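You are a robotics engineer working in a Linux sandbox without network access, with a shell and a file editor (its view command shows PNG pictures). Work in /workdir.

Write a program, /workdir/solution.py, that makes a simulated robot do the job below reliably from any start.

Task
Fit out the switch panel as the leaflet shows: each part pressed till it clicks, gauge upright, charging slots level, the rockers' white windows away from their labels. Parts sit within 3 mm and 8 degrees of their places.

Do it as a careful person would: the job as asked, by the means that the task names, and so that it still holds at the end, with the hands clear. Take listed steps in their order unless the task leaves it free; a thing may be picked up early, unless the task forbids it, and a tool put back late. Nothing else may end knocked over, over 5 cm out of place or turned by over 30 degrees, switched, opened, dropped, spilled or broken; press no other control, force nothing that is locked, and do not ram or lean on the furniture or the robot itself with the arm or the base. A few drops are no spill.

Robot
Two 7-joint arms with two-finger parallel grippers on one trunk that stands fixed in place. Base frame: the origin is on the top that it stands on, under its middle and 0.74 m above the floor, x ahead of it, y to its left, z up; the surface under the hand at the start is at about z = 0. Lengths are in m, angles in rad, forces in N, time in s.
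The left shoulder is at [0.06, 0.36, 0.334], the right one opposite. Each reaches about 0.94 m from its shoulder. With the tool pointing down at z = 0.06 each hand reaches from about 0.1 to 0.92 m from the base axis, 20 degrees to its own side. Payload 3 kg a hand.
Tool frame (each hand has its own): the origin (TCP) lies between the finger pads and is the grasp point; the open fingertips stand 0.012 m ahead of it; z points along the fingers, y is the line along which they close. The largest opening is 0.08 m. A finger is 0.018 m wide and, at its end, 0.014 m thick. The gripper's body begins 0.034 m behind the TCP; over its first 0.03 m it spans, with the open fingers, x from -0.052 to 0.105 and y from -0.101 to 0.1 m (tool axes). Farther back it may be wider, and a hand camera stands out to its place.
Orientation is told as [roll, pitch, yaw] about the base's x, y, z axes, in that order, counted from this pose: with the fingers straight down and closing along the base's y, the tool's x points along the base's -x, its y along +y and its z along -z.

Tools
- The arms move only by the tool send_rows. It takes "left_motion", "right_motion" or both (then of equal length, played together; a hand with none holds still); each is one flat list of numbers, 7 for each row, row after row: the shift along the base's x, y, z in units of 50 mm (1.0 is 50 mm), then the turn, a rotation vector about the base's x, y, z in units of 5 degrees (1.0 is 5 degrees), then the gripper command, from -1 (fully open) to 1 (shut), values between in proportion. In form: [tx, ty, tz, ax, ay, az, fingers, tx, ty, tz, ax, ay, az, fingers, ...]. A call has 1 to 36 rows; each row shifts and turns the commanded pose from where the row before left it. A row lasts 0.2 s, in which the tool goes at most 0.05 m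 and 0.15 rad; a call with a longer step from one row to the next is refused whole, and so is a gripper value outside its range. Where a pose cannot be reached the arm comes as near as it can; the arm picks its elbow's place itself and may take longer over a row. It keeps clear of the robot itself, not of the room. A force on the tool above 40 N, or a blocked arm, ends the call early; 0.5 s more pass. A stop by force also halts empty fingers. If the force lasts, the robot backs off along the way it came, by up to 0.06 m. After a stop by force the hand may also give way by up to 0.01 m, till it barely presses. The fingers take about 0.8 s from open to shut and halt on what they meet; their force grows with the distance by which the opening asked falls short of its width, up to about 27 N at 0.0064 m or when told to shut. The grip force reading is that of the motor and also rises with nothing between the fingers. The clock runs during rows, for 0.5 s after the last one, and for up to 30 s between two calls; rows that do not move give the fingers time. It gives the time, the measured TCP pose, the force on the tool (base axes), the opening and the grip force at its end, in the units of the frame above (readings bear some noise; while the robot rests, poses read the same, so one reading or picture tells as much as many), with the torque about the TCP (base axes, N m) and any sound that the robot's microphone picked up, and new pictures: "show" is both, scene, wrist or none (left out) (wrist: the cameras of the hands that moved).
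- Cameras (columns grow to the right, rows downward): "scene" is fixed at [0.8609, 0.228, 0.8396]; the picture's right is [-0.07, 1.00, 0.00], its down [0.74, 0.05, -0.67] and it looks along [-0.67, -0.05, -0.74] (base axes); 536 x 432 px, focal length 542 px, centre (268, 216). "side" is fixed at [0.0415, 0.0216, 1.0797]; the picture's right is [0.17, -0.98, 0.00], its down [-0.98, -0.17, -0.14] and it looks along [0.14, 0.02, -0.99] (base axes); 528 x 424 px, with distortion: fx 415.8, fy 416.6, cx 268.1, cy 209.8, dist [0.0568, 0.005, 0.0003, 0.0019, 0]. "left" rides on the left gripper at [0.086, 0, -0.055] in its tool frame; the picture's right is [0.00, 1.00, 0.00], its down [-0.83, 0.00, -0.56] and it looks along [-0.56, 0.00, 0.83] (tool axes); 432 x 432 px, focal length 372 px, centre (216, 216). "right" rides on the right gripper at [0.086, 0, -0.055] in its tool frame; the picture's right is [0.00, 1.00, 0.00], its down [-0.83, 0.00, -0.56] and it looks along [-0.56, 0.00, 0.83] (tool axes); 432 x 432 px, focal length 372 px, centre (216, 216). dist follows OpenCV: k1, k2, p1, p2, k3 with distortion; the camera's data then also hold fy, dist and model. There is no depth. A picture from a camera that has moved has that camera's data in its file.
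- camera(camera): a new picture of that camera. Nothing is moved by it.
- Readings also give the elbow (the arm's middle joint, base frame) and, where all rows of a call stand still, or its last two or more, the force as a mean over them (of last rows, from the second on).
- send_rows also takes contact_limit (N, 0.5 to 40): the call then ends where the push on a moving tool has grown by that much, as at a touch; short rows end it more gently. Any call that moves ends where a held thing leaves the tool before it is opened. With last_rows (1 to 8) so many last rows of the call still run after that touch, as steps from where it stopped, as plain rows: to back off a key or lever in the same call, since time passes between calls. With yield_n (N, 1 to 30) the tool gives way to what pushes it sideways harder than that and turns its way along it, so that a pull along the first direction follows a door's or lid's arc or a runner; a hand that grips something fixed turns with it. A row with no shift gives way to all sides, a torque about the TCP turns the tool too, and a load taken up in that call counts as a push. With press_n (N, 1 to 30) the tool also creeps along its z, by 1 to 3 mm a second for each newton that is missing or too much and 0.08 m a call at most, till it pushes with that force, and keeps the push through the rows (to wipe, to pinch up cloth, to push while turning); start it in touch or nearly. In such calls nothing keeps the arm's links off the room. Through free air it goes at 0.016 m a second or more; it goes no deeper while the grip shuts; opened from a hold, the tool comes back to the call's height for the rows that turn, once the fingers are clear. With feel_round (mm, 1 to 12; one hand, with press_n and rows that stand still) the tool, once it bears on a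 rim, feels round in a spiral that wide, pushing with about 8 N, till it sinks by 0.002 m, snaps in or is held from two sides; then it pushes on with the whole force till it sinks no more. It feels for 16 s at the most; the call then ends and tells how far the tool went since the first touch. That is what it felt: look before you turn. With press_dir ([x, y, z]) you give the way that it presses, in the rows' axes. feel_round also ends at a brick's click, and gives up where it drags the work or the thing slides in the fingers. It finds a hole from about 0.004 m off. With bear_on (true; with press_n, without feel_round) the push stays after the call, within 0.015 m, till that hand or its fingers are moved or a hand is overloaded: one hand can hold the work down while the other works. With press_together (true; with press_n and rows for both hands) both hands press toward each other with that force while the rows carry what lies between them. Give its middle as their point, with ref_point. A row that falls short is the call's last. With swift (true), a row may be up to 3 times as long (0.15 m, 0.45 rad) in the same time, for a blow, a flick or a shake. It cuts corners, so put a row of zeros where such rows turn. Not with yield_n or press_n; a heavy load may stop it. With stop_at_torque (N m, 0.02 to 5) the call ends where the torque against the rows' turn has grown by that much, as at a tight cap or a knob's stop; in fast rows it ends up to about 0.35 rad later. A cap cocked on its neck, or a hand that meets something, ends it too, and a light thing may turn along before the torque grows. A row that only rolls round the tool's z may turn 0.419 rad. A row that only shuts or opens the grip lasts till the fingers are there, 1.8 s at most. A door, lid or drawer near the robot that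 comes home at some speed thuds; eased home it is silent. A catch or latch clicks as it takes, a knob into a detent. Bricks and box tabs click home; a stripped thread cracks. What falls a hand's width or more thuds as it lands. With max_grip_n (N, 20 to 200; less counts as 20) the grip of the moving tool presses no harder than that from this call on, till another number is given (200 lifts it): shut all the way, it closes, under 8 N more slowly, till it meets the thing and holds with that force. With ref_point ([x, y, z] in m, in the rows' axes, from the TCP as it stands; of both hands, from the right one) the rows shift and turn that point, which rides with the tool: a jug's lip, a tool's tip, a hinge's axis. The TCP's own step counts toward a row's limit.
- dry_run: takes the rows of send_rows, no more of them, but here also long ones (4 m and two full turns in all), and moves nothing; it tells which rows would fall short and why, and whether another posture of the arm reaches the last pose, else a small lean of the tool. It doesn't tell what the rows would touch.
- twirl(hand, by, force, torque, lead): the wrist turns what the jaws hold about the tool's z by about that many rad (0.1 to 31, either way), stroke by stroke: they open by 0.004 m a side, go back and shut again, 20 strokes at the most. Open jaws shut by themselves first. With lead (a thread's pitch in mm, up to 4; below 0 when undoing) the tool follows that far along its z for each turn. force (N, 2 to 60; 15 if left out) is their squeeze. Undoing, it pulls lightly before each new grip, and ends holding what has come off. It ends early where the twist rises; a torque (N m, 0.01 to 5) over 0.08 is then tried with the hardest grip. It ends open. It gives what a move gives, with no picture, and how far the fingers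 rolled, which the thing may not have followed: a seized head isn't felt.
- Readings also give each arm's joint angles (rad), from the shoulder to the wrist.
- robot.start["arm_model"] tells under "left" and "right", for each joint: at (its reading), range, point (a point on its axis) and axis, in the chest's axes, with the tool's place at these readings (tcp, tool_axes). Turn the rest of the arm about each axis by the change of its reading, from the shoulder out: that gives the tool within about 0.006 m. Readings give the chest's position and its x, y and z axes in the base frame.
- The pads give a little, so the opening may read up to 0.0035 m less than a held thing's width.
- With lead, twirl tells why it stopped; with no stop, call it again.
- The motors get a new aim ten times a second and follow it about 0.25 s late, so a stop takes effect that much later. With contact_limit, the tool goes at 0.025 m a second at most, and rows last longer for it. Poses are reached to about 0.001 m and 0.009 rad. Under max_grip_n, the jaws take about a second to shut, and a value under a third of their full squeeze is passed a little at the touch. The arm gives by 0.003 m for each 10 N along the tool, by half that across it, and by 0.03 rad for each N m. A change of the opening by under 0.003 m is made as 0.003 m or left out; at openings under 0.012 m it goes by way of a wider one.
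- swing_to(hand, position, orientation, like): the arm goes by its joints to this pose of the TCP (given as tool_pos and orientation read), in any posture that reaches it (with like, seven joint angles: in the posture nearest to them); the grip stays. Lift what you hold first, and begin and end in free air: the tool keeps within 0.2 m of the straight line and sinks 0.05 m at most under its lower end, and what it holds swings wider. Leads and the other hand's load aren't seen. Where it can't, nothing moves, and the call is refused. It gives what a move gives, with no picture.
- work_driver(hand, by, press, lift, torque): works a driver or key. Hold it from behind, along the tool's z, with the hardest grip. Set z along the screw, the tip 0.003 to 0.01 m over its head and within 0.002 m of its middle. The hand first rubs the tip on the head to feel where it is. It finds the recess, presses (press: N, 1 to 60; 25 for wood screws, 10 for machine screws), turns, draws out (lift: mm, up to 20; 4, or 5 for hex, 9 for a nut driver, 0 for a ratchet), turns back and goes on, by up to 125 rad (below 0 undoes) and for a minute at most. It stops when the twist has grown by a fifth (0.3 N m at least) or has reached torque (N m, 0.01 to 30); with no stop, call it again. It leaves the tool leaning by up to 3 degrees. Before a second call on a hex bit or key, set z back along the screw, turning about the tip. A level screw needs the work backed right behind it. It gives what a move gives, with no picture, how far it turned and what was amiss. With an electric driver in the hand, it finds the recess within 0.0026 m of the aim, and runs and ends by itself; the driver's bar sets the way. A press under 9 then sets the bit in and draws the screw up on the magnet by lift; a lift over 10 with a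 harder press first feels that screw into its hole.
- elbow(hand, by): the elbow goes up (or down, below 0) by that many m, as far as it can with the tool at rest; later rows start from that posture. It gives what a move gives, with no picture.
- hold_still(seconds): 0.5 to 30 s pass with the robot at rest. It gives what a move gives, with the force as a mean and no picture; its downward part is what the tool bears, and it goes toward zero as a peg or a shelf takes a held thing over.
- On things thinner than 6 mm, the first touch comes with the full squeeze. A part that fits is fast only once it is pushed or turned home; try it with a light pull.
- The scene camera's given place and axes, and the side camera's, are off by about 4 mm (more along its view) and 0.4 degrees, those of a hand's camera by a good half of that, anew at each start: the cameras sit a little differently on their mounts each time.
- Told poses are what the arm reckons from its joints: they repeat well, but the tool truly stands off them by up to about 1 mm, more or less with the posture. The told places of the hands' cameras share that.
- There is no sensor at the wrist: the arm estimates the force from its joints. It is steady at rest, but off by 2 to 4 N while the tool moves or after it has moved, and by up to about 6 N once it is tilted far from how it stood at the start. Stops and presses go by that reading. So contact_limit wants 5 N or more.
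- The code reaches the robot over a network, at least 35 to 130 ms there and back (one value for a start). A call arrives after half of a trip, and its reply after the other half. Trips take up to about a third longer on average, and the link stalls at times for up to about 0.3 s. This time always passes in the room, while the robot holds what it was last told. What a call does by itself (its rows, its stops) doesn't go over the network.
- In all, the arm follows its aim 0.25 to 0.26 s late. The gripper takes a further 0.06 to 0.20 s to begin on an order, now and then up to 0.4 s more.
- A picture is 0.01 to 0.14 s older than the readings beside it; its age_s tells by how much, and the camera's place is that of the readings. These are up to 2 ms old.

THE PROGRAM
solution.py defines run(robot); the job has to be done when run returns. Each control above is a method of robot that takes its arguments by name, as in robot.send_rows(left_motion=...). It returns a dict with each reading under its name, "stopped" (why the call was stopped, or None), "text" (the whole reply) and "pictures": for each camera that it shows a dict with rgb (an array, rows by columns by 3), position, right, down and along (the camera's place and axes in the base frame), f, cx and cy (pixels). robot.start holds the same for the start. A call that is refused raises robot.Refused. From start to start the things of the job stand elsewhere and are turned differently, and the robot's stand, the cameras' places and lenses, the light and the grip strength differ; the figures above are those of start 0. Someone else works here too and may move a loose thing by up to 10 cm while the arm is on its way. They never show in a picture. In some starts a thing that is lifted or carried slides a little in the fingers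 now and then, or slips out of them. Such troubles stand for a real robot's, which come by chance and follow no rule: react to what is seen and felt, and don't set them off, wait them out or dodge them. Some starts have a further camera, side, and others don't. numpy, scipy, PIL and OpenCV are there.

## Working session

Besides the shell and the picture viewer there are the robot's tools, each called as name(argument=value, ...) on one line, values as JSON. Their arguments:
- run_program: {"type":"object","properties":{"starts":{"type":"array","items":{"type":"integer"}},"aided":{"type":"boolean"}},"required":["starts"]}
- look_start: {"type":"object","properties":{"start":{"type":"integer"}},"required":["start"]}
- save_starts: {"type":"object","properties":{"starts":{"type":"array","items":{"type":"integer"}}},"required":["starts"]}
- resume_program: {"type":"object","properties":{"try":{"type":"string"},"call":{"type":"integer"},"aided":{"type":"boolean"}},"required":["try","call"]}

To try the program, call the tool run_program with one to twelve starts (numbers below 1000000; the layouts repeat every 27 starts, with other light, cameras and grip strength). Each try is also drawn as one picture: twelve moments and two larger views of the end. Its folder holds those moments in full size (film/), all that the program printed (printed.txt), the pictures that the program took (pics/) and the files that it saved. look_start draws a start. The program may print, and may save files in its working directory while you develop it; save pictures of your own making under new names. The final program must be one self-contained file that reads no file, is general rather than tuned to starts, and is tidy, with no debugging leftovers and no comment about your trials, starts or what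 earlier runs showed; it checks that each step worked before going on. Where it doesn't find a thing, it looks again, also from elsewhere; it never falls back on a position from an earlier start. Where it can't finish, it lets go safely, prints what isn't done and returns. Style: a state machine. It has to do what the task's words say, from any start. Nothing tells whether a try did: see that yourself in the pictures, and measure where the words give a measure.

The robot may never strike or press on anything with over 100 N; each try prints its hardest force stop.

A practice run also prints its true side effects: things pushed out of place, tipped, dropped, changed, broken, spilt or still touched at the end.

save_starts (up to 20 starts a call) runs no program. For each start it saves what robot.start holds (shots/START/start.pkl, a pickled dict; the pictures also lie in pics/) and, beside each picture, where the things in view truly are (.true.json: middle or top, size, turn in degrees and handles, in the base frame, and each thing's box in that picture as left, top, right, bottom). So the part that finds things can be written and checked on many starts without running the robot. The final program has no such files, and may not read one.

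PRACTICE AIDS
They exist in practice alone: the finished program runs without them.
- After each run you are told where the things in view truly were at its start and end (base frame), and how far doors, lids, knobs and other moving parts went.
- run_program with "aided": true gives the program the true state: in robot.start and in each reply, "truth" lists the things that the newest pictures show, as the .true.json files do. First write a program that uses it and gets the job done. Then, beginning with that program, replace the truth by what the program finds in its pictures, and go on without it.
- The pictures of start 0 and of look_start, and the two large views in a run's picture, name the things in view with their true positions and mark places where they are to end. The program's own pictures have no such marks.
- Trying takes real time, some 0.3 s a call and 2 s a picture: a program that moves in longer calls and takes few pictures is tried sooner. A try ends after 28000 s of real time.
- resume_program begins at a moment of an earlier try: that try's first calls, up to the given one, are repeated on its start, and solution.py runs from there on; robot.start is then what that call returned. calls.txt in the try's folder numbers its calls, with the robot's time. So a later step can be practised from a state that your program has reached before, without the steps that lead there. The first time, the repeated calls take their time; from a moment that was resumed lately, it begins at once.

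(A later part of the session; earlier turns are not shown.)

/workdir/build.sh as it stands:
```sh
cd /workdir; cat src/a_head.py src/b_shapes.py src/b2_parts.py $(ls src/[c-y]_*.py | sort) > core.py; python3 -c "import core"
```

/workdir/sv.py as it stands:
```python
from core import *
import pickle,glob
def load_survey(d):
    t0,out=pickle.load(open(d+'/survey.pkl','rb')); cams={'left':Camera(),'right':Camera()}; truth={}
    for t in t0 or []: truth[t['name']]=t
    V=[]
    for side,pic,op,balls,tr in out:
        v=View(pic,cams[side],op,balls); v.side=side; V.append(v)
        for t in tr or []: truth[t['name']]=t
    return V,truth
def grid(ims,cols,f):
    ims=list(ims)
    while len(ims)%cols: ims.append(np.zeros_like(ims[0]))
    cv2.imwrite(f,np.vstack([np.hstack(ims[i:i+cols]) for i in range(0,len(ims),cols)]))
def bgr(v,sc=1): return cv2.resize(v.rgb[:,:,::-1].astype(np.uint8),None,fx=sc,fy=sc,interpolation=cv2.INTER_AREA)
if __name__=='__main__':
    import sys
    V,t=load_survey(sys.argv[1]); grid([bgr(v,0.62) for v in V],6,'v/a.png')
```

```bash
cd /workdir && cat src/f_room.py src/g_find.py src/h_bench.py
```

```text
# ======================================================================== the room for the arms

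CELL = 3 * MM
MAP_CORNER, MAP_SHAPE = np.array([-0.25, -1.05]), (368, 700)
UNSEEN = 0.27  # the height assumed where the bench has not been seen
# Room that the hand keeps: cells sideways and height for its fingers and load, then the same for its body.
TIGHT, EASY, TRANSIT = (1, 0.8 * MM, 3, 4 * MM), (2, 0.8 * MM, 6, 10 * MM), (11, 30 * MM, 11, 30 * MM)
BODY_GAP = 0.024  # room that the robot keeps from itself


def cells(points, size=1):
    index = ((points[..., :2] - MAP_CORNER) / CELL).astype(int).clip(0, np.array(MAP_SHAPE) - 1) // size
    return index[..., 0], index[..., 1]


def cell_points(z=0.0):
    places = (np.moveaxis(np.indices(MAP_SHAPE), 0, -1) + 0.5) * CELL + MAP_CORNER
    return np.dstack([places, np.full(MAP_SHAPE, z)])


def widen(heights, count):
    return cv2.dilate(heights, cv2.getStructuringElement(cv2.MORPH_ELLIPSE if count > 1 else cv2.MORPH_RECT, (2 * count + 1,) * 2))


class Relief:
    """The heights of all that stands on the bench: unknown things (roof) and the points of known ones."""

    def __init__(self, roof, clouds=()):
        self.heights = np.maximum(roof, 1.7 * MM).astype(np.float32)
        for cloud in clouds:
            np.maximum.at(self.heights, cells(cloud), cloud[:, 2].astype(np.float32))
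        self.widened = functools.lru_cache(None)(lambda count: widen(self.heights, count))
        coarse = self.heights.reshape(MAP_SHAPE[0] // 4, 4, -1, 4).max((1, 3))
        across = np.hypot(*np.mgrid[-6:7, -6:7]) * 4 * CELL
        self.under_balls = ndimage.grey_dilation(coarse, footprint=across < 0.072, structure=np.sqrt(np.maximum(0.072 ** 2 - across ** 2, 0)))

    def spare(self, tools, opening, room, load=None):
        """For each tool pose, how much higher than needed the hand and its load are."""
        body, fingers = hand_points(round(opening / MM))
        if load is not None:
            fingers = np.vstack([fingers, load])
        spare = []
        for points, (count, height) in zip((fingers, body), (room[:2], room[2:])):
            points = carry(np.reshape(tools, (-1, 4, 4)), points)
            spare.append((points[..., 2] - self.widened(count)[cells(points)]).min(1) - height)
        return np.minimum(*spare)

    def spare_of_links(self, chain, balls):
        """For each posture's balls, how much higher than needed the elbow, forearm and wrist are."""
        outer = (chain.ball_links >= 4) & (chain.ball_links <= 7)
        return (balls[:, outer, 2] - self.under_balls[cells(balls[:, outer], 4)] - chain.ball_radii[outer] + 0.06).min(1)


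def ball_gap(centres, radii, other_centres, other_radii):
    distances = np.linalg.norm(centres[:, :, None] - other_centres[..., None, :, :], axis=-1)
    return (distances - radii[:, None] - other_radii).min((1, 2))


def body_gap(arm, balls, other_q, hands_meet=False):
    """For each posture's balls, the least gap to the arm's own shoulder, the stand and the other arm."""
    links, radii = arm.chain.ball_links, arm.chain.ball_radii
    other = arm.other.chain.body(other_q, hand=not hands_meet)
    fixed = np.vstack([other, arm.chain.foot, STAND])
    gaps = [ball_gap(balls[:, links >= 5], radii[links >= 5], balls[:, links <= 2], radii[links <= 2]),
            ball_gap(balls[:, links >= 5], radii[links >= 5], fixed[:, :3], fixed[:, 3]),
            ball_gap(balls[:, (links == 3) | (links == 4)], radii[(links == 3) | (links == 4)], fixed[:len(other), :3], fixed[:len(other), 3]),
            ball_gap(balls[:, (links == 3) | (links == 4)], radii[(links == 3) | (links == 4)], STAND[:, :3], STAND[:, 3])]
    return np.min(gaps, 0)


def along(path, spacing):
    """Poses closely spaced along straight lines through the path, and where its own poses are among them."""
    poses, marks = [path[0]], [0]
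    for start, end in zip(path, path[1:]):
        distance, angle = gap(start, end)
        count = int(np.ceil(max(distance / spacing, angle / 0.2, 0.5)))
        poses += [between(start, end, share) for share in np.arange(1, count + 1) / count]
        marks.append(len(poses) - 1)
    return np.array(poses), marks


@dataclass
class Way:
    """Straight lines from a gate in free air to a last pose, with the arm's postures at the corners."""
    path: list
    postures: list
    cost: float


def find_way(arm, path, relief, other_q, hands_meet=False):
    """The way along the path in the most comfortable posture that keeps clear all along, or None."""
    chain = arm.chain
    q = chain.postures(path[-1], 0.06)
    q = q[::1 + len(q) // 60]
    poses, marks = along(path[::-1], 0.04)
    history, strain = np.zeros((len(q), 0, 7)), np.zeros(len(q))
    for T in poses:
        if not len(q):
            return None
        q, arrived = chain.follow(q, T)
        balls, slack = chain.balls(q), chain.slack(q)
        gaps = body_gap(arm, balls, other_q, hands_meet)
        good = arrived & (slack > 0.06) & (q[:, 3] > 0.6) & (gaps > BODY_GAP) & (relief.spare_of_links(chain, balls) > 0)
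        strain = np.maximum(strain, 6 * np.maximum(0.3 - slack, 0) + 80 * np.maximum(0.05 - gaps, 0) + 3 * np.maximum(1.1 - q[:, 3], 0))
        q, strain, history = q[good], strain[good], np.concatenate([history, q[:, None]], 1)[good]
    if not len(q):
        return None
    cost = strain + 0.25 * np.linalg.norm(q[:, [2, 4]], axis=1) ** 2
    return Way(list(path), list(history[cost.argmin(), marks[::-1]]), cost.min())


def find_route(arm, goal, relief):
    """Postures through which the arm can swing to the goal posture, clear of the robot and the bench."""
    chain, start = arm.chain, arm.q

    def margins(q):
        balls = chain.balls(q)
        return np.array([body_gap(arm, balls, arm.other.q) - 0.04, relief.spare_of_links(chain, balls) - 0.02,
                         relief.spare(chain.frames(q)[:, 8], arm.opening, TRANSIT, arm.load)])

    def sweep(a, b):
        return np.linspace(a, b, 2 + int(abs(b - a).max() / 0.08))

    def clear(a, b):
        return (margins(sweep(a, b)).min(1) > needed).all()

    def pieces(a, b):
        places = chain.frames(sweep(a, b))[:, 8, :3, 3]
        bulge = np.linalg.norm(places - np.linspace(places[0], places[-1], len(places)), axis=1).max()
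        if bulge < 0.12 and places[:, 2].min() > min(places[0, 2], places[-1, 2]) - 0.03:
            return [b]
        return pieces(a, (a + b) / 2) + pieces((a + b) / 2, b)

    needed = np.minimum(margins(np.array([start, goal])).min(1) - 3 * MM, 0)
    if clear(start, goal):
        return pieces(start, goal)
    random = np.random.default_rng(0)
    for spread_of_tries in np.linspace(0.05, 0.7, 150):
        via = start + random.uniform(0.2, 0.8) * (goal - start)
        via[1:6] += random.uniform(0, 2 * spread_of_tries + 0.3) * (arm.parked - via)[1:6]
        via += spread_of_tries * random.normal(size=7) * 0.6
        if chain.slack(via) > 0.15 and margins(via[None]).min() > 0.01 and clear(start, via) and clear(via, goal):
            return pieces(start, via) + pieces(via, goal)
    raise Setback(f"no clear route for the {arm.side} arm")


def viewpoint(arm, eye, target, relief):
    """The most comfortable way to put the arm's camera at the eye, looking at the target, or None."""
    forward = unit(np.subtract(target, eye))
    right = unit(np.cross(forward, [0.01, 0, 1]))
    camera = pose(eye, np.column_stack([right, np.cross(forward, right), forward]))
    tools = camera @ turn("z", np.arange(0, 360, 30) * DEG) @ inverse(CAMERA_MOUNT)
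    ways = [find_way(arm, [T], relief, arm.other.q) for T in tools[relief.spare(tools, arm.opening, TRANSIT, arm.load) > 0]]
    for way in filter(None, ways):
        way.cost += 0.25 * np.linalg.norm(way.postures[0] - arm.q) + 1.5 * way.path[0][2, 2]
    return min(filter(None, ways), key=lambda way: way.cost, default=None)


# ================================================================================ finding things

def mean_on_map(views, image_of, height):
    """The mean over the views of an image's values at the map's cells."""
    total = sum(view.on_map(image_of(view) * view.unblocked, height) for view in views)
    return total / np.maximum(sum(view.on_map(view.unblocked, height) for view in views), 1)


def carve(views):
    """Upper bounds for the heights on the bench: a line of sight to bare bench passes through free air."""
    roof = np.full(MAP_SHAPE, UNSEEN, np.float32)
    for height in np.r_[np.arange(0.26, 0.12, -0.014), np.arange(0.12, 0.005, -0.006)]:
        roof[np.max([view.on_map(view.bare_bench, height) for view in views], 0) > 127] = height
    tape = widen(mean_on_map(views, lambda view: view.paint("yellow"), 0), 2) > 0.5
    roof[roof < np.where(tape, 28 * MM, 13 * MM)] = 0
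    return roof


def slid(T, about, x):
    """T slid on the bench by x[0] and x[1] and turned by x[2] about the upright line through a point."""
    return shift(*about) @ shift(x[0], x[1]) @ turn("z", x[2]) @ shift(*-about) @ T


def spot_panel(views, headings):
    """A rough pose of the panel, by matching its pattern of wood and holes."""
    wood = mean_on_map(views, lambda view: view.paint("wood"), PANEL_TOP)
    dark = mean_on_map(views, lambda view: view.paint("black"), PANEL_TOP)
    points, paints, _ = PANEL.face(np.array([0, 0, 10.0]))
    holes, top = paints == PAINTS.index("black"), paints == PAINTS.index("wood")
    weights = holes / holes.sum() - top / top.sum(), top / top.sum()
    best = []
    for angle in headings:
        places = tuple(np.round(carry(turn("z", angle), points)[:, :2] / CELL).astype(int).T + 52)
        score = 0
        for image, weight in zip((dark, wood), weights):
            kernel = np.zeros((105, 105), np.float32)
            np.add.at(kernel, places, weight)
            score = score + cv2.filter2D(image, -1, kernel, borderType=cv2.BORDER_CONSTANT)
        best.append((score.max(), angle, np.unravel_index(score.argmax(), MAP_SHAPE)))
    _, angle, cell = max(best)
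    return shift(*cell_points(PANEL_TOP)[cell]) @ turn("z", angle)


def calibrate(panel, views, covers):
    """Fit the panel's pose and the way the cameras sit on the hands to all views of the panel and its covers."""
    cameras = list({view.camera: None for view in views})
    views = [view for view in views if view.shows(view.project(carry(panel, PANEL.corners))).mean() > 0.4]

    def place(view, x):
        return inverse(view.told @ nudge(x[3 + 6 * cameras.index(view.camera):])) @ slid(panel, panel[:3, 3], x)

    def hidden(view, points):
        return view.blocks(points) | view.screen([(part.shape.solids, panel @ part.seat) for part in covers])(points)

    sightings = [Sighting(view, PANEL, functools.partial(place, view), functools.partial(hidden, view)) for view in views]
    x, shares = refine(sightings, [5 * MM, 5 * MM, 0.05] + ([2 * MM] * 3 + [4e-3] * 3) * len(cameras), (7, 6, 5, 4, 3, 2, 2, 1.5))
    for index, camera in enumerate(cameras):
        camera.mount = nudge(x[3 + 6 * index:])
    return slid(panel, panel[:3, 3], x), np.median(shares) if views else 0


def read_labels(panel, views):
    """The rockers' colours in the order of the panel's columns."""
    patch = np.array(list(itertools.product(range(-20, 21, 2), range(-6, 7, 2), [0])))
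    agreement = np.zeros((4, 4))
    for (row, x), view in itertools.product(enumerate(ROCKER_COLUMNS), views):
        uv = view.project(carry(panel, (patch + (x, LABEL_ROW, 0)) * MM))
        agreement[row] += [(sample(view.paint(colour), uv) * view.shows(uv)).mean() for colour in ROCKER_COLOURS]
    return [ROCKER_COLOURS[index] for index in linear_sum_assignment(-agreement)[1]]


def likely_places(paint, views, known, allowed, level):
    """Places where patches of a paint stand out a little above a level, the known clouds aside."""
    images = {view: view.paint(paint) * (1 - widen(view.silhouette(known), 2)) for view in views}
    contrast = np.zeros(MAP_SHAPE, np.float32)
    for height in level + np.array([10, 20, 30, 40]) * MM:
        present = mean_on_map(views, images.get, height)
        contrast = np.maximum(contrast, cv2.GaussianBlur(present, (0, 0), 2) - cv2.GaussianBlur(present, (0, 0), 9))
    peaks = (contrast == widen(contrast, 5)) & (contrast > 0.04) & allowed
    return cell_points(level)[peaks][np.argsort(-contrast[peaks])[:12]]


def views_of(place, views, panel, count):
    """The nearest views that show a place with nothing in the way."""
    probes = place + MM * np.array([[0, 0, 15], [20, 0, 15], [-20, 0, 15], [0, 20, 15], [0, -20, 15]])
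    found = [view for view in views if view.shows(view.project(probes), 8).all()
             and not view.blocks(carry(inverse(view.pose), probes)).any()
             and not PANEL.solids[0].hides(carry(inverse(panel), probes), carry(inverse(panel), view.pose[:3, 3]))[0]]
    return sorted(found, key=lambda view: np.sum((view.pose[:3, 3] - place) ** 2 * [3, 3, 1]))[:count]


def likeness(shape, T, view, offsets=np.zeros((1, 3))):
    """For a shape at T, shifted by each offset: how well its paints agree with a view, and how well its edges."""
    C = inverse(view.pose) @ T
    (points, paints, areas), (edges, directions) = shape.aspect(inverse(C)[:3, 3])
    middle, strides = carry(T, shape.middle), np.array([1, view.size[0]])
    moves = (view.project(middle + offsets) - view.project(middle)).round().astype(int) @ strides
    face, outline, ahead = (view.pixels(carry(C, places)) for places in (points, edges, edges + MM * directions))
    agreements = view.paints.take(moves[:, None] + face.round().astype(int) @ strides + paints * view.size.prod(), mode="clip")
    grain = view.grain.take(moves[:, None] + outline.round().astype(int) @ strides, mode="clip")
    weights, shown = areas * (paints >= 0) * view.shows(face) + 1e-12, view.shows(outline)
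    return ((agreements * weights).sum(1) / weights.sum() / 100,
            (grain * shown * (unit(ahead - outline) @ [1, -1j]) ** 2).real.sum(1) / max(shown.sum(), 20))


def guesses(part, place, views):
    """For each way of resting, the pose near a place that looks the most like the views."""
    offsets = MM * np.array(list(itertools.product(range(-21, 22, 3), range(-21, 22, 3), [0])))
    for rest in part.rests:
        options = []
        for angle in (0,) if part.round and abs(rest[2, 2]) > 0.99 else range(0, 360, 15):
            T = shift(*place) @ turn("z", angle * DEG) @ rest
            scores = np.mean([np.prod(likeness(part.shape, T, view, offsets), 0) for view in views], 0)
            options.append((scores.max(), shift(*offsets[scores.argmax()]) @ T))
        yield max(options, key=lambda option: option[0])


def settle(part, T, views, reach):
    """Fit a resting part's place and heading to the views' edges; gives the pose and how well it matches."""
    if not views:
        return T, 0
    middle = carry(T, part.shape.middle)
    sightings = [Sighting(view, part.shape, lambda x, view=view: inverse(view.pose) @ slid(T, middle, x), view.blocks) for view in views]
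    x, shares = refine(sightings, [4 * MM, 4 * MM, 0.25], reach * np.array([1, 1, 0.7, 0.5, 0.5]).clip(1.5 / reach))
    T = slid(T, middle, x)
    matches = np.sort(shares * [likeness(part.shape, T, view)[0][0] for view in views])
    return T, matches[len(matches) // 3:].mean()


def matches(part, places, views, panel):
    """Poses of the part at the likeliest of these places, with how well they match, the best first."""
    options = []
    for place in places:
        shown = views_of(place, views, panel, 4)
        if shown:
            options += [(score, T, shown) for score, T in guesses(part, place, shown)]
    options.sort(key=lambda option: -option[0])
    return sorted([settle(part, T, shown, 4) for _, T, shown in options[:8]], key=lambda match: -match[1])


def fit(shape, T, view, frame, sigmas, hidden):
    """Find a shape near the pose T in a close view; gives its pose and how well it matches.

    The sigmas tell how far it may be off, as three shifts and three turns in the given frame.
    """
    def moved(x):
        return frame @ nudge(x) @ inverse(frame) @ T

    sigmas = np.array(sigmas)
    draws = np.vstack([np.zeros(6), 1.2 * np.random.default_rng(0).normal(size=(1500, 6))])
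    starts = []
    for spin in draws[:40, 3:]:
        paints, edges = likeness(shape, moved(np.r_[0, 0, 0, spin * sigmas[3:]]), view, draws[:, :3] * sigmas[:3] @ frame[:3, :3].T)
        scores = (0.5 + paints) * edges - 0.004 * ((draws[:, :3] ** 2).sum(1) + spin @ spin)
        starts.append((scores.max(), np.r_[draws[scores.argmax(), :3], spin] * sigmas))
    starts.sort(key=lambda start: -start[0])
    sighting = Sighting(view, shape, lambda x: inverse(view.pose) @ moved(x), hidden)
    fits = [refine([sighting], sigmas, (7, 5, 4, 3, 2, 2, 2), x) for x in [np.zeros(6)] + [x for _, x in starts[:5]]]
    x, shares = max(fits, key=lambda found: found[1][0] - 0.004 * np.sum((found[0] / sigmas) ** 2))
    return moved(x), shares[0]


def read_marks(part, sights):
    """By how much the part is turned about its axis against its poses in the sights (view, pose); None if unclear."""
    sign, height, strokes = part.marks
    marks = np.vstack([np.linspace(stroke[:2], stroke[2:], 1 + round(np.hypot(*np.subtract(stroke[2:], stroke[:2])))) for stroke in strokes])
    period = 360 // len(part.turns)
    angles = np.arange(0, period, 0.5 if part.round else 180) * DEG
    jitter = np.array(list(itertools.product(np.arange(-1.5, 1.6, 0.5), np.arange(-1.5, 1.6, 0.5), [0])))
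    points = MM * (carry(turn("z", angles), np.column_stack([marks, np.full(len(marks), height)]))[:, None] + jitter[:, None])
    scores = []
    for view, T in sights:
        uv = view.project(carry(T, points))
        if unit(view.pose[:3, 3] - T[:3, 3]) @ T[:3, 2] > 0.25 and view.shows(uv).all():
            values = sign * sample(np.log(view.smooth.min(2) + 8), uv)
            scores.append(np.clip(values - np.percentile(values, 30), -0.05, 0.8).mean(2).max(1))
    if not scores:
        return None
    score = np.mean(scores, 0)
    apart = abs(wrap((angles - angles[score.argmax()]) * 360 / period)) * period / 360 > 20 * DEG
    clear = score.max() > 1.15 * score[apart].max() + 0.02
    return wrap(angles[score.argmax()] * 360 / period) * period / 360 if clear else None


class Bench:
    """What is known about the bench: the panel, its parts and the heights of everything else."""

    def __init__(self):
        self.panel, self.parts = None, leaflet_parts()
        self.roof = np.full(MAP_SHAPE, UNSEEN, np.float32)
        self.doubts = []  # parts and places at which a closer look did not find them

    @property
    def seated(self):
        return [part for part in self.parts if part.seated]

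    def placed(self, without=None):
        """Shapes and poses of the panel, the seated parts and the resting ones."""
        if self.panel is None:
            return []
        return [(PANEL, self.panel)] + [(part.shape, self.panel @ part.seat if part.seated else part.pose)
                                        for part in self.parts if part is not without and (part.seated or part.pose is not None)]

    def relief(self, without=None):
        return Relief(self.roof, [carry(T, shape.cloud) for shape, T in self.placed(without)])

    def near(self, place, without, radius=0.13):
        """Solids and poses of the things that may hide what is at a place."""
        return [(shape.solids[:1] if shape is PANEL else shape.solids, T) for shape, T in self.placed(without)
                if np.linalg.norm(T[:2, 3] - place[:2]) < radius + shape.radius]

    def study(self, views, held):
        """Learn everything anew from a survey's views."""
        self.find_panel(views)
        roof = carve(views)
        loose = [part for part in self.parts if not part.seated and part not in held]
        for part in loose:
            part.pose = None
        for part in sorted(loose, key=lambda part: -PAINTS.index(part.paint)):
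            self.find_part(part, views, roof)
        for shape, T in self.placed():
            corners = carry(T, shape.corners)
            footprint = np.zeros(MAP_SHAPE, np.float32)
            cv2.fillConvexPoly(footprint, cv2.convexHull(np.column_stack(cells(corners)[::-1]).astype(np.int32)), 1)
            top = corners[:, 2].max()
            for cells_round, height in (1, 1), (3, top + 0.03), (7, 0.022), (10 if shape is PANEL else 0, 0.03):
                roof[roof < widen(footprint, cells_round) * height] = 0
        for centre, radius in ROBOT_FEET:
            roof[np.linalg.norm(cell_points()[..., :2] - centre, axis=2) < radius] = 0
        self.roof = np.maximum(roof, widen(roof * (roof > 0.17), 4))

    def find_panel(self, views):
        headings = np.arange(0, 360, 3) * DEG if self.panel is None else heading(self.panel) + np.arange(-60, 61, 3) * DEG
        panel, match = calibrate(spot_panel(views, headings), views, self.seated)
        if match < 0.55:
            raise Missing("the panel was not found")
        if self.panel is None:
            for colour, column in zip(read_labels(panel, views), ROCKER_COLUMNS):
                next(part for part in self.parts if part.paint == colour).seat = shift(column * MM, ROCKER_ROW * MM)
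        self.panel = panel

    def find_part(self, part, views, roof):
        """Search the bench round the panel first, then the panel's top, then the rest of the bench."""
        x, y, _ = np.moveaxis(abs(carry(inverse(self.panel), cell_points())), 2, 0)
        on_panel, nearby = (x < 0.13) & (y < 0.075), np.hypot(x, y) < 0.6
        occupied = (widen(roof, 3) > 0) & (roof < 0.12) & ~on_panel
        known = [carry(T, shape.corners) for shape, T in self.placed()]
        found = []
        for allowed, level in (occupied & nearby, 0), (on_panel, PANEL_TOP), (occupied & ~nearby, 0):
            places = likely_places(part.paint, views, known[bool(level):], allowed, level)
            found += matches(part, places, views, self.panel)
            if level:
                seat = self.panel @ part.seat
                found.append(settle(part, seat, views_of(seat[:3, 3], views, self.panel, 4), 3))
            found = [(T, match - 0.1 * self.doubts_about(part, T) - 0.1 * np.linalg.norm(T[:3, 3] - self.panel[:3, 3]))
                     for T, match in found if match > 0.45 and not self.taken(carry(T, part.shape.middle))]
            if any(match > 0.55 for _, match in found):
                break
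        if found:
            part.pose, part.marks_read = max(found, key=lambda option: option[1])[0], False
            part.pose = turned_by_marks(part, part.pose, views_of(part.pose[:3, 3] - [0, 0, 0.02], views, self.panel, 8))

    def doubts_about(self, part, T):
        return sum(doubted is part and np.linalg.norm(place - T[:3, 3]) < 0.02 for doubted, place in self.doubts)

    def taken(self, place):
        return any(np.linalg.norm(carry(T, shape.middle) - place) < 0.018 for shape, T in self.placed()[1:])


def turned_by_marks(part, T, views):
    """The part's pose T, turned about its axis to agree with the marks on its face where the views show them."""
    angle = read_marks(part, [(view, T) for view in views]) if part.marks else 0
    part.marks_read |= angle is not None
    return T @ turn("z", angle or 0)
```

```bash
cd /workdir && cat src/j_plan.py; cat t23.py t24.py tr.py
```

```text
# ==================================================================================== planning

RISE = 0.06  # how far over its goal a hand stops for a look
HAND_OVER_COST, RELAY_COST = 6, 20
MIDDLE = np.array([0.34, 0, 0])  # both arms work well about this place


@dataclass
class Move:
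    """An arm's way to a pose at which it takes or leaves a part, and its opening on the way."""
    arm: Arm
    grasp: Grasp
    way: Way
    opening: float
    cost: float
    relay: bool = False  # the part is picked only to be laid down elsewhere

    @property
    def tool(self):
        return self.way.path[-1]

    def resembles(self, arm, tool):
        return arm is self.arm and np.all(np.less(gap(self.tool, tool), (0.02, 25 * DEG)))


@dataclass
class Meeting:
    """A hand-over: the giver's way to hold the part out, and the taker's move."""
    offer: Way
    take: Move
    cost: float


def cheapest(options, work_out, tries=80):
    """The cheapest result of working out options (least cost, ...), tried in the order of their least costs."""
    best = None
    for option in sorted(options, key=lambda option: option[0]):
        if best and (option[0] > best.cost - 0.5 or tries <= 0):
            break
        result = work_out(*option)
        tries -= 1
        if result and (not best or result.cost < best.cost):
            best = result
    return best


def hands_gap(tool, opening, other_tool, other_opening):
    return hand_gap(carry(inverse(other_tool) @ tool, np.vstack(hand_points(round(opening / MM)))), other_opening)


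class Planner:
    """Plans for one part, on the bench as it is known now. Snags are the moves that have failed."""

    def __init__(self, bench, arms, part, snags):
        self.bench, self.arms, self.part, self.snags = bench, arms, part, snags
        self.relief = bench.relief(without=part)
        self.seatings, self.meetings = {}, {}

    def snag_cost(self, arm, tool):
        return 4 * sum(move.resembles(arm, tool) for move in self.snags)

    def way_down(self, arm, tool, opening, load, rise=RISE):
        """A way that ends by going straight down to the tool pose, or None."""
        hover = shift(z=rise) @ tool
        outward, inward = (unit(v * [1, 1, 0]) for v in (hover[:3, 3] - arm.chain.shoulder, MIDDLE - hover[:3, 3]))
        for aside in 0 * outward, 0.1 * outward, 0.12 * inward:
            gate = shift(*aside) @ hover
            gate = shift(z=max(0.03, 0.02 - self.relief.spare(gate, opening, TRANSIT, load)[0])) @ gate
            if self.relief.spare(along([gate, hover], 0.01)[0], opening, TIGHT, load).min() > 0:
                way = find_way(arm, [gate, hover, tool], self.relief, arm.other.parked)
                if way:
                    return way

    def squeeze(self, tool, width):
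        """The opening with which the fingers fit round a width at a tool pose and what that costs, or None."""
        for room, play, cost in (EASY, 16 * MM, 0), (EASY, 10 * MM, 1), (TIGHT, 8 * MM, 3):
            if self.relief.spare(tool, width + play, room)[0] > 0:
                return width + play, cost

    def seating(self, arm, grasp, hold, like=None):
        """The move that puts the held part into its seat, or None. It can be asked to be like an earlier move."""
        def work_out(cost, tool, opening):
            key = arm, *np.round(tool[:3].ravel() + 1e-6, 3)
            if key not in self.seatings:
                self.seatings[key] = self.way_down(arm, tool, opening, carry(hold, self.part.shape.cloud[::3]), self.part.depth + 0.035)
            way = self.seatings[key]
            return way and Move(arm, grasp, way, opening, cost + way.cost)

        options = []
        for angle in self.part.turns if grasp.by_head else ():
            tool = self.bench.panel @ self.part.seat @ turn("z", angle * DEG) @ inverse(hold)
            fits = self.squeeze(shift(z=3 * MM) @ tool, grasp.width)
            if fits and (not like or like.resembles(arm, tool)):
                options.append((fits[1] / 2 + self.snag_cost(arm, tool), tool, fits[0]))
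        return cheapest(options, work_out)

    def takings(self, giver, hold, width):
        """The head grasps that the giver's hand leaves room for, with their least costs."""
        giving = inverse(hold)
        for grasp in self.part.grasps:
            if grasp.by_head:
                room = hands_gap(giving, width, grasp.tool, grasp.width + 14 * MM)
                camera_behind_giver = max(0, -grasp.tool[:3, 0] @ giving[:3, 2])
                if room > 3 * MM:
                    yield grasp.cost + 3 * camera_behind_giver + 3 * ramp(room, 15 * MM, 3 * MM), grasp

    def offers(self, giver, hold):
        """Poses in which to hold the part out, its head towards the taker and both hands leaning alike."""
        x, y, z = -inverse(hold)[:3, 2]
        side = np.sign(giver.chain.shoulder[1])
        for ahead, across, bearing, lean in itertools.product((0, 0.07, -0.06), (0, -0.08, 0.08), (0, -30, 30, -55, 55), (0, -15, 15)):
            T = (shift(*MIDDLE) @ shift(ahead, across) @ turn("z", (bearing - 90 * side) * DEG) @ turn("y", np.arccos(z) / 2 + lean * DEG)
                 @ turn("z", np.pi - np.arctan2(y, x)))
            yield 8 * (abs(ahead) + abs(across)) + abs(bearing) / 50 + abs(lean) / 20, T

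    def meeting(self, giver, grasp, hold):
        """The hand-over after which the other hand can seat the part, or None."""
        taker, load = giver.other, carry(hold, self.part.shape.cloud[::3])
        seatings = functools.lru_cache(None)(lambda head: self.seating(taker, head, inverse(head.tool)))
        takings = list(self.takings(giver, hold, grasp.width))

        def take(T, offer, cost, head):
            path = [T @ head.tool @ shift(z=-back) for back in (0.16, RISE, 0)]
            opening = min(head.width + 14 * MM, WIDEST)
            if seatings(head) and self.relief.spare(path, opening, EASY).min() > 0.02:
                way = find_way(taker, path, self.relief, offer.postures[-1], hands_meet=True)
                return way and Move(taker, head, way, opening, cost + way.cost + seatings(head).cost + self.snag_cost(taker, path[-1]))

        def meet(cost, T):
            height = max(0.2, 0.03 - self.relief.spare(T @ inverse(hold), grasp.width, TRANSIT, load)[0])
            T = shift(z=height) @ T
            offer = find_way(giver, [T @ inverse(hold) @ shift(z=-back) for back in (0.1, 0, 0)], self.relief, taker.parked)
            move = offer and cheapest(takings, functools.partial(take, T, offer), 16)
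            return move and Meeting(offer, move, cost + offer.cost + move.cost)

        if any(seatings(head) for _, head in sorted(takings, key=lambda taking: taking[0])):
            least = min(cost for cost, _ in takings)
            return cheapest([(least + cost, T) for cost, T in self.offers(giver, hold)], meet, 8)

    def retake(self, giver, T, like):
        """The head grasp for the part as it is seen held out at T, nearly by the planned move; or None."""
        options = [(gap(like.tool, T @ grasp.tool)[1], grasp) for _, grasp in self.takings(giver, giver.hold, giver.grasp.width)]
        for angle, grasp in sorted(options, key=lambda option: option[0]):
            if like.resembles(like.arm, T @ grasp.tool) and self.seating(like.arm, grasp, inverse(grasp.tool)):
                return grasp

    def sequel_cost(self, arm, grasp):
        """What it costs to get the part from this grasp into its seat, but for a relay; None if that cannot be done."""
        hold = inverse(grasp.tool)
        seating = self.seating(arm, grasp, hold)
        if seating or grasp.by_head:
            return seating and seating.cost
        key = (arm, *np.round(np.r_[grasp.tool[2], grasp.width] + 1e-6, 3)) if self.part.round and not self.part.marks else (arm, grasp)
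        if key not in self.meetings:
            self.meetings[key] = self.meeting(arm, grasp, hold)
        return self.meetings[key] and HAND_OVER_COST + self.meetings[key].cost

    def grips(self, T):
        """The grasps that fit on the part resting at T, with their least costs and openings."""
        for grasp in self.part.grasps:
            tool = T @ grasp.tool
            fits = tool[2, 2] < -0.6 and abs(tool[2, 1]) < 0.3 and self.squeeze(tool, grasp.width)
            cloud = carry(T, self.part.shape.cloud[::2])
            if fits and all(hand_gap(carry(inverse(shift(z=rise) @ tool), cloud), fits[0]) > MM for rise in (0, 0.008, 0.016, 0.03)):
                yield grasp.cost + fits[1] + 6 * abs(tool[2, 1]), grasp, fits[0]

    def pick(self, T, relay=False, like=None):
        """The move that picks the part at T so that it can be seated or, for a relay, just laid down elsewhere."""
        def work_out(_, cost, arm, grasp, opening):
            way = self.way_down(arm, T @ grasp.tool, opening, carry(inverse(grasp.tool), self.part.shape.cloud[::3]))
            sequel = way and (RELAY_COST if relay else self.sequel_cost(arm, grasp))
            return None if sequel is None else Move(arm, grasp, way, opening, cost + way.cost + sequel, relay)

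        options = []
        for (cost, grasp, opening), arm in itertools.product(self.grips(T), self.arms):
            cost += self.snag_cost(arm, T @ grasp.tool)
            least = RELAY_COST if relay else 0 if grasp.by_head else HAND_OVER_COST + 1.5
            if not like or like.resembles(arm, T @ grasp.tool):
                options.append((cost + least, cost, arm, grasp, opening))
        return cheapest(options, work_out)

    def free_spots(self):
        """Bare places on the bench, those with much room and near the middle first."""
        room = ndimage.distance_transform_edt(self.relief.heights < 3 * MM) * CELL
        places = cell_points()
        merit = np.minimum(room, 0.07) - 0.15 * np.linalg.norm((places - MIDDLE) * [1.5, 1, 0], axis=2)
        peaks = (merit == widen(merit, 15)) & (room > self.part.shape.radius + 4 * MM) & (places[..., 0] > 0.12)
        return places[peaks][np.argsort(-merit[peaks])[:6]]

    def laying(self, arm, grasp, hold):
        """The move that lays the held part down, if possible where it can be picked for seating; or None."""
        fallback = None
        for spot in self.free_spots():
            options = []
            for rest, angle in itertools.product(self.part.rests[:2], range(0, 360, 30)):
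                T = shift(*spot) @ turn("z", angle * DEG) @ rest
                spins = turn("z", np.arange(0, 360, 5 if self.part.round else 180) * DEG) if abs(rest[2, 2]) < 0.99 else np.eye(4)[None]
                T = min(T @ spins, key=lambda T: (T @ inverse(hold))[2, 2])
                fits = (T @ inverse(hold))[2, 2] < -0.6 and self.squeeze(shift(z=2 * MM) @ T @ inverse(hold), grasp.width)
                way = fits and self.way_down(arm, T @ inverse(hold), fits[0], carry(hold, self.part.shape.cloud[::3]))
                if way:
                    options.append(Move(arm, grasp, way, fits[0], fits[1] + way.cost + self.snag_cost(arm, way.path[-1])))
            for move in sorted(options, key=lambda move: move.cost):
                fallback = fallback or move
                if self.pick(move.tool @ hold):
                    return move
        return fallback


from tr import *
import sys,time
class R:
    start=pickle.load(open('shots/0/start.pkl','rb'))
def world(s):
    f=f'v/bench{s}.pkl'
    import os
    b=Bench()
    if os.path.exists(f) and 'fresh' not in sys.argv:
        b.panel,b.roof,ps=pickle.load(open(f,'rb'))
        for p,(a,c) in zip(b.parts,ps): p.pose,p.seat=a,c
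    else:
        V,truth=survey(s); b.study(V,[]); pickle.dump((b.panel,b.roof,[(p.pose,p.seat) for p in b.parts]),open(f,'wb'))
    L=Link(R); A=[Arm(L,s) for s in ('left','right')]; A[0].other,A[1].other=A[1],A[0]
    return b,A
if __name__=='__main__':
  for s in [int(a) for a in sys.argv[1:] if a.isdigit()]:
    b,A=world(s); out=[]
    for p in b.parts:
        if p.pose is None: out.append(p.name[:3]+' MISSING'); continue
        t=time.time(); pl=Planner(b,A,p,[]); m=pl.pick(p.pose) or pl.pick(p.pose,True); extra=''
        if m and m.relay:
            extra=" RELAY"
        out.append(f'{p.name[:3]} '+(f'{m.arm.side[0]}{"H" if m.grasp.by_head else "B"} {m.cost:.1f}' if m else 'NONE')+extra+f' {time.time()-t:.0f}s'); p.seated=True
    print(s,' | '.join(out),flush=True)
from t23 import *
ims=[]
for s in map(int,sys.argv[1:]):
    b,A=world(s); r=b.relief().heights
    im=cv2.applyColorMap((np.sqrt(r/0.27)*255).astype(np.uint8),cv2.COLORMAP_TURBO); im[(b.roof>0)&(b.roof<0.04)]=(255,255,255)
    ims.append(cv2.resize(im[70:290,190:510],None,fx=2.5,fy=2.5,interpolation=cv2.INTER_NEAREST))
    for p in b.parts[:6]:
        pl=Planner(b,A,p,[]); T=p.pose; down=[g for g in p.grasps if (T@g.tool)[2,2]<-0.6 and abs((T@g.tool)[2,1])<0.3]
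        sp=np.array([pl.relief.spare(T@g.tool,g.width+8*MM,TIGHT)[0] for g in down]); print(s,p.name,len(down),(sp>0).sum(),(sp.max()*1e3).round(1),len(list(pl.grips(T))))
grid(ims,2,'v/a.png')
"""dev: truth helpers"""
from sv import *
NAMES={'gauge':'battery gauge','charging outlet':'charging outlet','power outlet':'power outlet','dimmer':'dimmer unit','knob':'dimmer knob',**{c+' rocker':c+' rocker switch' for c in ROCKER_COLOURS}}
def true_pose(part,t): return shift(*t['centre'])@turn('z',(t['yaw']+(180 if t['tilt'] else 0))*DEG)@turn('y',t['tilt']*DEG)@shift(*-part.shape.middle)
def true_panel(t): return shift(*t['centre'][:2],PANEL_TOP)@turn('z',t['yaw']*DEG)
def survey(s):
    V,truth=load_survey(glob.glob(f'runs/*_start{s}/survey.pkl')[0][:-11])
    for side in ('left','right'):
        vs=[v for v in V if v.side==side]; vs[0].camera.learn_bench(vs)
    return V,truth
```

```bash
cd /workdir && cat src/k_job.py; cat devlog.py sv.py
```

```text
# =========================================================================== the state machine

# Where the left hand's camera stands in a survey, and what it looks at; the right hand mirrors this.
SURVEY = [((0.66, 0.62, 0.50), (0.33, 0.66, 0)), ((0.70, 0.36, 0.50), (0.33, 0.38, 0)), ((0.70, 0.10, 0.50), (0.33, 0.12, 0)),
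          ((0.45, 0.14, 0.50), (0.33, 0.14, 0)), ((0.32, -0.02, 0.47), (0.25, 0.34, 0)), ((0.14, 0.10, 0.50), (0.36, 0.12, 0)),
          ((0.32, 0.36, 0.47), (0.22, 0.00, 0)), ((0.20, 0.42, 0.50), (0.38, 0.42, 0)), ((0.34, 0.28, 0.47), (0.27, 0.62, 0)),
          ((0.36, 0.68, 0.47), (0.27, 0.40, 0)), ((0.20, 0.70, 0.50), (0.30, 0.70, 0))]
MOST_SETBACKS = 12  # for one part
OVER_SEAT = 5 * MM  # how far over its seat a part is aligned
GOOD_MATCH = 0.45


class Job:
    """Each state is a method that gives the next state. A setback leads to the state `recover`."""

    def __init__(self, robot):
        self.link, self.bench = Link(robot), Bench()
        self.arms = [Arm(self.link, side) for side in ("left", "right")]
        self.arms[0].other, self.arms[1].other = self.arms[::-1]
        self.part = self.bench.parts[0]
        self.move = self.offer_way = None  # what is planned
        self.trouble, self.snags = None, []
        self.surveys = self.setbacks = self.setbacks_in_hand = self.misses = self.taps = self.clicks = 0
        self.faults = []

    def run(self):
        state = self.raise_hands
        while state:
            try:
                state = state()
            except Setback as trouble:
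                self.trouble, state = trouble, self.recover

    # ------------------------------------------------------------------------------- helpers

    @property
    def holder(self):
        return next((arm for arm in self.arms if arm.part), None)

    def planner(self):
        return Planner(self.bench, self.arms, self.part, self.snags)

    def park(self):
        relief = self.bench.relief()
        arms = sorted(self.arms, key=lambda arm: -arm.pose[1, 3] * arm.chain.shoulder[1])
        with contextlib.suppress(Setback):
            arms[0].park(relief)
        for arm in arms[::-1]:
            arm.park(relief)

    def enter(self, arm, way):
        """Send one arm along a way, with the other one parked."""
        relief = self.bench.relief()
        arm.other.park(relief)
        arm.enter(way, relief)

    def see_seat(self, view, T):
        """The pose of the part's seat as a close view shows it, with the part at T; brings the panel's pose up to date."""
        bench, seat = self.bench, self.bench.panel @ self.part.seat
        hidden = view.screen([(self.part.shape.solids, T)] + [(part.shape.solids, bench.panel @ part.seat) for part in bench.seated])
        seen, match = fit(PANEL, bench.panel, view, seat, [3 * MM, 3 * MM, 2 * MM, 0.008, 0.008, 0.02], hidden)
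        if match < GOOD_MATCH:
            raise Missing("the panel is not where it was")
        seen = seen @ self.part.seat
        bench.panel = shift(*seen[:2, 3], seat[2, 3]) @ turn("z", heading(seen)) @ inverse(self.part.seat)
        return seen

    def see_held(self, holder, view, sigmas):
        """The pose of a held part as a close view from either hand shows it; brings its hold up to date."""
        tool = view.tool if view.camera is holder.camera else holder.pose
        T = tool @ holder.hold
        hidden = view.screen([] if view.camera is holder.camera else [(hand_solids(round(holder.opening / MM)), tool)])
        fits = []
        for widening in 1, 3:
            fits.append(fit(self.part.shape, T, view, tool, np.multiply(sigmas, [widening, 1, widening, 1, widening, 1]), hidden))
            if fits[-1][1] > 0.65:
                break
        T, match = max(fits, key=lambda found: found[1])
        if match < GOOD_MATCH:
            raise Setback(f"the {self.part.name} cannot be made out in the {holder.side} hand")
        T = turned_by_marks(self.part, T, [view])
        holder.hold = inverse(tool) @ T
        return T

    def nearest_turn(self, seat, T):
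        """The seat, turned in the permitted way that is nearest to the part's pose T."""
        if len(self.part.turns) > 4:
            return seat @ turn("z", heading(inverse(seat) @ T))
        return min(seat @ turn("z", np.array(self.part.turns) * DEG), key=lambda turned: gap(turned, T)[1])

    # -------------------------------------------------------------------------------- states

    def raise_hands(self):
        for arm in self.arms:
            arm.move(shift(z=max(0, 0.38 - arm.pose[2, 3])) @ arm.pose)
        return self.survey

    def survey(self):
        """Look at the whole bench from many sides; each later survey looks from somewhat different places."""
        self.move, views = None, []
        self.park()
        relief, random = self.bench.relief(), np.random.default_rng(self.surveys)
        for arm in self.arms:
            mirror = np.array([1, np.sign(arm.chain.shoulder[1]), 1])
            for eye, target in SURVEY:
                way = viewpoint(arm, eye * mirror + random.uniform(-1, 1, 3) * min(self.surveys, 2) * 0.025, target * mirror, relief)
                with contextlib.suppress(Setback):
                    if way:
                        arm.travel(way.postures[0], relief)
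                        views.append(arm.view())
            arm.park(relief)
            own = [view for view in views if view.camera is arm.camera]
            if not own:
                raise Missing(f"the {arm.side} hand got no view of the bench")
            arm.camera.learn_bench(own)
        self.surveys += 1
        self.bench.study(views, [arm.part for arm in self.arms])
        return self.choose

    def choose(self):
        """Plan how to pick the next part of the leaflet."""
        self.move, self.setbacks_in_hand = None, 0
        if self.holder:
            return self.decide
        part = next((part for part in self.bench.parts if not part.seated), None)
        if part is None:
            return self.finish
        if part is not self.part:
            self.part, self.setbacks, self.snags = part, 0, []
        if part.pose is None:
            raise Missing(f"the {part.name} is not in sight")
        planner = self.planner()
        self.move = planner.pick(part.pose) or planner.pick(part.pose, relay=True)
        if not self.move:
            raise Missing(f"there is no room to pick the {part.name}")
        return self.approach

    def approach(self):
        self.move.arm.set_fingers(self.move.opening)
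        self.enter(self.move.arm, self.move.way)
        return self.inspect

    def inspect(self):
        """Measure the part from just above it, and fit the planned move to it."""
        part, view = self.part, self.move.arm.view()
        middle = carry(part.pose, part.shape.middle)
        sigmas = [4 * MM, 4 * MM, 0.3 * MM, 0.005, 0.005, 0.08]
        T, match = fit(part.shape, part.pose, view, shift(*middle), sigmas, view.screen(self.bench.near(middle, part)))
        if match < GOOD_MATCH:
            self.bench.doubts.append((part, part.pose[:3, 3]))
            part.pose = self.move = None
            raise Missing(f"the {part.name} is not where it was")
        part.pose = turned_by_marks(part, T, [view])
        move = self.planner().pick(part.pose, self.move.relay, like=self.move)
        if not move:
            raise Setback(f"the {part.name} has to be picked another way")
        self.move = move
        return self.pick

    def pick(self):
        arm, part = self.move.arm, self.part
        gate, hover, tool = self.move.way.path
        arm.set_fingers(self.move.opening)
        arm.way_out = [hover, gate]
        arm.move(hover, shift(z=0.04) @ tool)
        arm.move(tool, contact_limit=10)
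        arm.take(part, part.pose, self.move.grasp)
        part.pose = None
        arm.leave()
        return self.decide

    def decide(self):
        """Plan what to do with the held part: seat it, hand it over or else lay it down to be picked anew."""
        arm, planner = self.holder, self.planner()
        self.move = None
        if self.setbacks_in_hand < 3:
            self.move = planner.seating(arm, arm.grasp, arm.hold)
            if self.move:
                return self.carry_to_seat
            meeting = not arm.grasp.by_head and planner.meeting(arm, arm.grasp, arm.hold)
            if meeting:
                self.offer_way, self.move = meeting.offer, meeting.take
                return self.hold_out
        return self.lay_down

    def hold_out(self):
        taker = self.move.arm
        self.enter(taker.other, self.offer_way)
        taker.set_fingers(self.move.opening)
        taker.enter(self.move.way, self.bench.relief())
        return self.hand_over

    def hand_over(self):
        """The taker measures the part in two looks and takes its head; then the giver lets go."""
        taker, giver = self.move.arm, self.move.arm.other
        T = self.see_held(giver, taker.view(), [3 * MM, 3 * MM, 3 * MM, 0.03, 0.08, 0.03])
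        grasp = self.planner().retake(giver, T, self.move)
        if not grasp:
            raise Setback(f"the {self.part.name} has to be handed over another way")
        taker.set_fingers(min(grasp.width + 14 * MM, WIDEST))
        taker.move(T @ grasp.tool @ shift(z=-0.035))
        T = self.see_held(giver, taker.view(), [1.5 * MM, 1.5 * MM, 1.5 * MM, 0.02, 0.03, 0.02])
        taker.way_out.insert(0, T @ grasp.tool @ shift(z=-0.035))
        taker.move(taker.way_out[0], T @ grasp.tool, contact_limit=10)
        taker.take(self.part, T, grasp)
        giver.let_go(16 * MM)
        giver.leave()
        taker.leave()
        self.setbacks_in_hand = 0
        return self.decide

    def lay_down(self):
        arm, part = self.holder, self.part
        self.move = self.planner().laying(arm, arm.grasp, arm.hold)
        if not self.move:
            raise Missing(f"there is no room to lay the {part.name} down")
        self.enter(arm, self.move.way)
        arm.move(shift(z=0.02) @ self.move.tool)
        arm.push(shift(z=0.5 * MM) @ self.move.tool, contact_limit=7)
        part.pose = self.move.tool @ arm.hold
        arm.let_go(self.move.opening - arm.grasp.width)
        arm.leave()
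        return self.choose if self.setbacks <= MOST_SETBACKS else self.finish

    def carry_to_seat(self):
        self.enter(self.move.arm, self.move.way)
        self.misses = self.taps = 0
        return self.sight

    def sight(self):
        """From well above, measure how the part is held and where its seat is, and fit the planned move to that."""
        arm, view = self.move.arm, self.move.arm.view()
        T = self.see_held(arm, view, [2.5 * MM, 1.5 * MM, 2.5 * MM, 0.02, 0.08, 0.02])
        seat = self.see_seat(view, T)
        move = self.planner().seating(arm, arm.grasp, arm.hold, like=self.move)
        if not (move and self.part.marks_read):
            raise Setback(f"the {self.part.name} cannot be seated as it is held")
        self.move, arm.way_out = move, move.way.path[-2::-1]
        goal = self.nearest_turn(seat, move.tool @ arm.hold) @ shift(z=self.part.depth + OVER_SEAT) @ inverse(T) @ arm.aim
        arm.move(shift(z=0.025) @ goal, shift(z=0.01) @ goal)
        arm.move(goal, contact_limit=10)
        return self.align

    def align(self):
        """Bring the part's tip just over its seat, measuring both in the same pictures."""
        arm = self.move.arm
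        for _ in range(4):
            view = arm.view()
            T = self.see_held(arm, view, [1 * MM, 0.7 * MM, 1 * MM, 0.01, 0.03, 0.01])
            goal = self.nearest_turn(self.see_seat(view, T), T) @ shift(z=self.part.depth + OVER_SEAT)
            tip = shift(z=-self.part.depth if self.part.name != "knob" else 0)
            error = step_of(inverse(goal @ tip) @ T @ tip)
            if np.hypot(*error[:2]) < 0.6 * MM and abs(error[2]) < 2 * MM and np.linalg.norm(error[3:]) < 1.2 * DEG:
                break
            arm.move(goal @ inverse(T) @ arm.aim)
        return self.lower

    def lower(self):
        arm = self.move.arm
        self.clicks, over, home = self.link.clicks, arm.aim, arm.pose[2, 3] - self.part.depth - OVER_SEAT
        arm.push(shift(z=2.5 * MM - self.part.depth - OVER_SEAT) @ over, contact_limit=8)
        if arm.pose[2, 3] - home < 6 * MM:
            return self.press
        arm.push(over)
        self.misses += 1
        if self.misses > 2:
            raise Setback(f"the {self.part.name} does not go into its seat")
        return self.align

    def press(self):
        arm = self.move.arm
        arm.press(self.clicks)
        self.part.pose = arm.pose @ arm.hold
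        arm.let_go(self.move.opening - arm.grasp.width)
        arm.move(shift(z=0.05) @ arm.aim)
        return self.check

    def check(self):
        """See that the part sits as it should. One that has not clicked is pressed with the fingertips or picked anew."""
        arm, part, view = self.move.arm, self.part, self.move.arm.view()
        clicked = self.link.clicks > self.clicks
        try:
            seat = self.see_seat(view, part.pose)
        finally:
            part.seated = clicked
        T, match = fit(part.shape, self.nearest_turn(seat, part.pose), view, seat, [MM, MM, 2 * MM, 0.02, 0.02, 0.02], view.screen())
        T = turned_by_marks(part, T, [view])
        distance, angle = gap(self.nearest_turn(seat, T), T)
        print(f"{part.name}: {'clicked' if clicked else 'no click'}, {distance / MM:.1f} mm and {angle / DEG:.1f} degrees from its place")
        if clicked:
            if match > GOOD_MATCH and (distance > 3 * MM or angle > 8 * DEG):
                self.faults.append(f"the {part.name} does not sit true")
            arm.leave()
            return self.choose
        part.pose = self.bench.panel @ part.seat @ inverse(seat) @ T
        if self.taps < 2 and distance < 5 * MM and angle < 6 * DEG:
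            return self.tap
        raise Setback(f"the {part.name} has not clicked")

    def tap(self):
        """Press on the part's top with the shut fingers."""
        arm, over = self.move.arm, self.move.arm.aim
        self.taps += 1
        arm.set_fingers(0)
        top = carry(self.part.pose, np.array([0, 0, self.part.shape.corners[:, 2].max()]))
        tips = carry(arm.aim, np.array([[-8 * MM, 0, TIP], [0, 0, TIP + MM], [8 * MM, 0, TIP]]))
        touch = shift(*(top - tips[tips[:, 2].argmin()])) @ arm.aim
        arm.move(shift(z=0.015) @ touch)
        arm.push(shift(z=-4 * MM) @ touch, contact_limit=6)
        arm.press(self.clicks)
        arm.move(over)
        arm.set_fingers(self.move.opening)
        return self.check

    def recover(self):
        """Get both arms into free air, and go on from what is known then."""
        print(f"Setback: {self.trouble}.")
        self.setbacks += 1
        self.setbacks_in_hand += 1
        if self.move:
            self.snags.append(self.move)
            self.move = None
        if self.setbacks > MOST_SETBACKS + 3:
            return self.report
        for arm in sorted(self.arms, key=lambda arm: bool(arm.part)):
            arm.leave()
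        if self.setbacks > MOST_SETBACKS:
            return self.lay_down if self.holder else self.finish
        if isinstance(self.trouble, Missing) or self.bench.panel is None:
            return self.survey
        return self.decide if self.holder else self.choose

    def finish(self):
        self.park()
        return self.report

    def report(self):
        faults = self.faults + [f"the {part.name} is not fitted" for part in self.bench.parts if not part.seated]
        print("Not done: " + "; ".join(faults) + "." if faults else "All parts are fitted and have clicked.")


def run(robot):
    Job(robot).run()
"""development only: records every call and reply"""
import pickle,time
class Rec:
    def __init__(s,robot):
        s._r=robot; s.start=robot.start; s.Refused=robot.Refused; s._f=open('log.pkl','wb'); pickle.dump(('start',None,robot.start),s._f); s._f.flush(); s.n=0; s.tag=None
    def __getattr__(s,name):
        def call(**k):
            s.n+=1
            try: o=getattr(s._r,name)(**k)
            except s.Refused as e:
                pickle.dump((name,k,{'refused':str(e),'tag':s.tag}),s._f); s._f.flush(); raise
            o['tag']=s.tag
            pickle.dump((name,k,o),s._f); s._f.flush(); return o
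        return call
def load(d):
    out=[]
    with open(d+'/log.pkl','rb') as f:
        while True:
            try: out.append(pickle.load(f))
            except EOFError: return out
from core import *
import pickle,glob
def load_survey(d):
    t0,out=pickle.load(open(d+'/survey.pkl','rb')); cams={'left':Camera(),'right':Camera()}; truth={}
    for t in t0 or []: truth[t['name']]=t
    V=[]
    for side,pic,op,balls,tr in out:
        v=View(pic,cams[side],op,balls); v.side=side; V.append(v)
        for t in tr or []: truth[t['name']]=t
    return V,truth
def grid(ims,cols,f):
    ims=list(ims)
    while len(ims)%cols: ims.append(np.zeros_like(ims[0]))
    cv2.imwrite(f,np.vstack([np.hstack(ims[i:i+cols]) for i in range(0,len(ims),cols)]))
def bgr(v,sc=1): return cv2.resize(v.rgb[:,:,::-1].astype(np.uint8),None,fx=sc,fy=sc,interpolation=cv2.INTER_AREA)
if __name__=='__main__':
    import sys
    V,t=load_survey(sys.argv[1]); grid([bgr(v,0.62) for v in V],6,'v/a.png')
```

```bash
cd /workdir && export OPENBLAS_NUM_THREADS=1 && sh build.sh && python3 t24.py 27 28 29 30
```

```text
27 gauge 168 22 27.0 22
27 charging outlet 216 136 29.0 136
27 power outlet 36 1 2.6 1
27 dimmer 16 1 2.8 1
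27 knob 216 13 4.5 13
27 red rocker 40 0 -7.3 0
28 gauge 168 9 25.6 9
28 charging outlet 216 121 29.0 121
28 power outlet 36 0 -31.0 0
28 dimmer 16 0 -10.5 0
28 knob 216 30 4.5 30
28 red rocker 40 3 0.7 3
29 gauge 168 30 27.0 30
29 charging outlet 216 47 29.0 47
29 power outlet 36 0 -35.0 0
29 dimmer 16 1 1.6 1
29 knob 216 83 4.5 83
29 red rocker 40 0 -0.5 0
30 gauge 168 126 27.0 126
30 charging outlet 216 65 29.0 65
30 power outlet 36 0 -35.0 0
30 dimmer 16 2 0.5 2
30 knob 216 25 4.5 25
30 red rocker 40 0 -7.2 0
```

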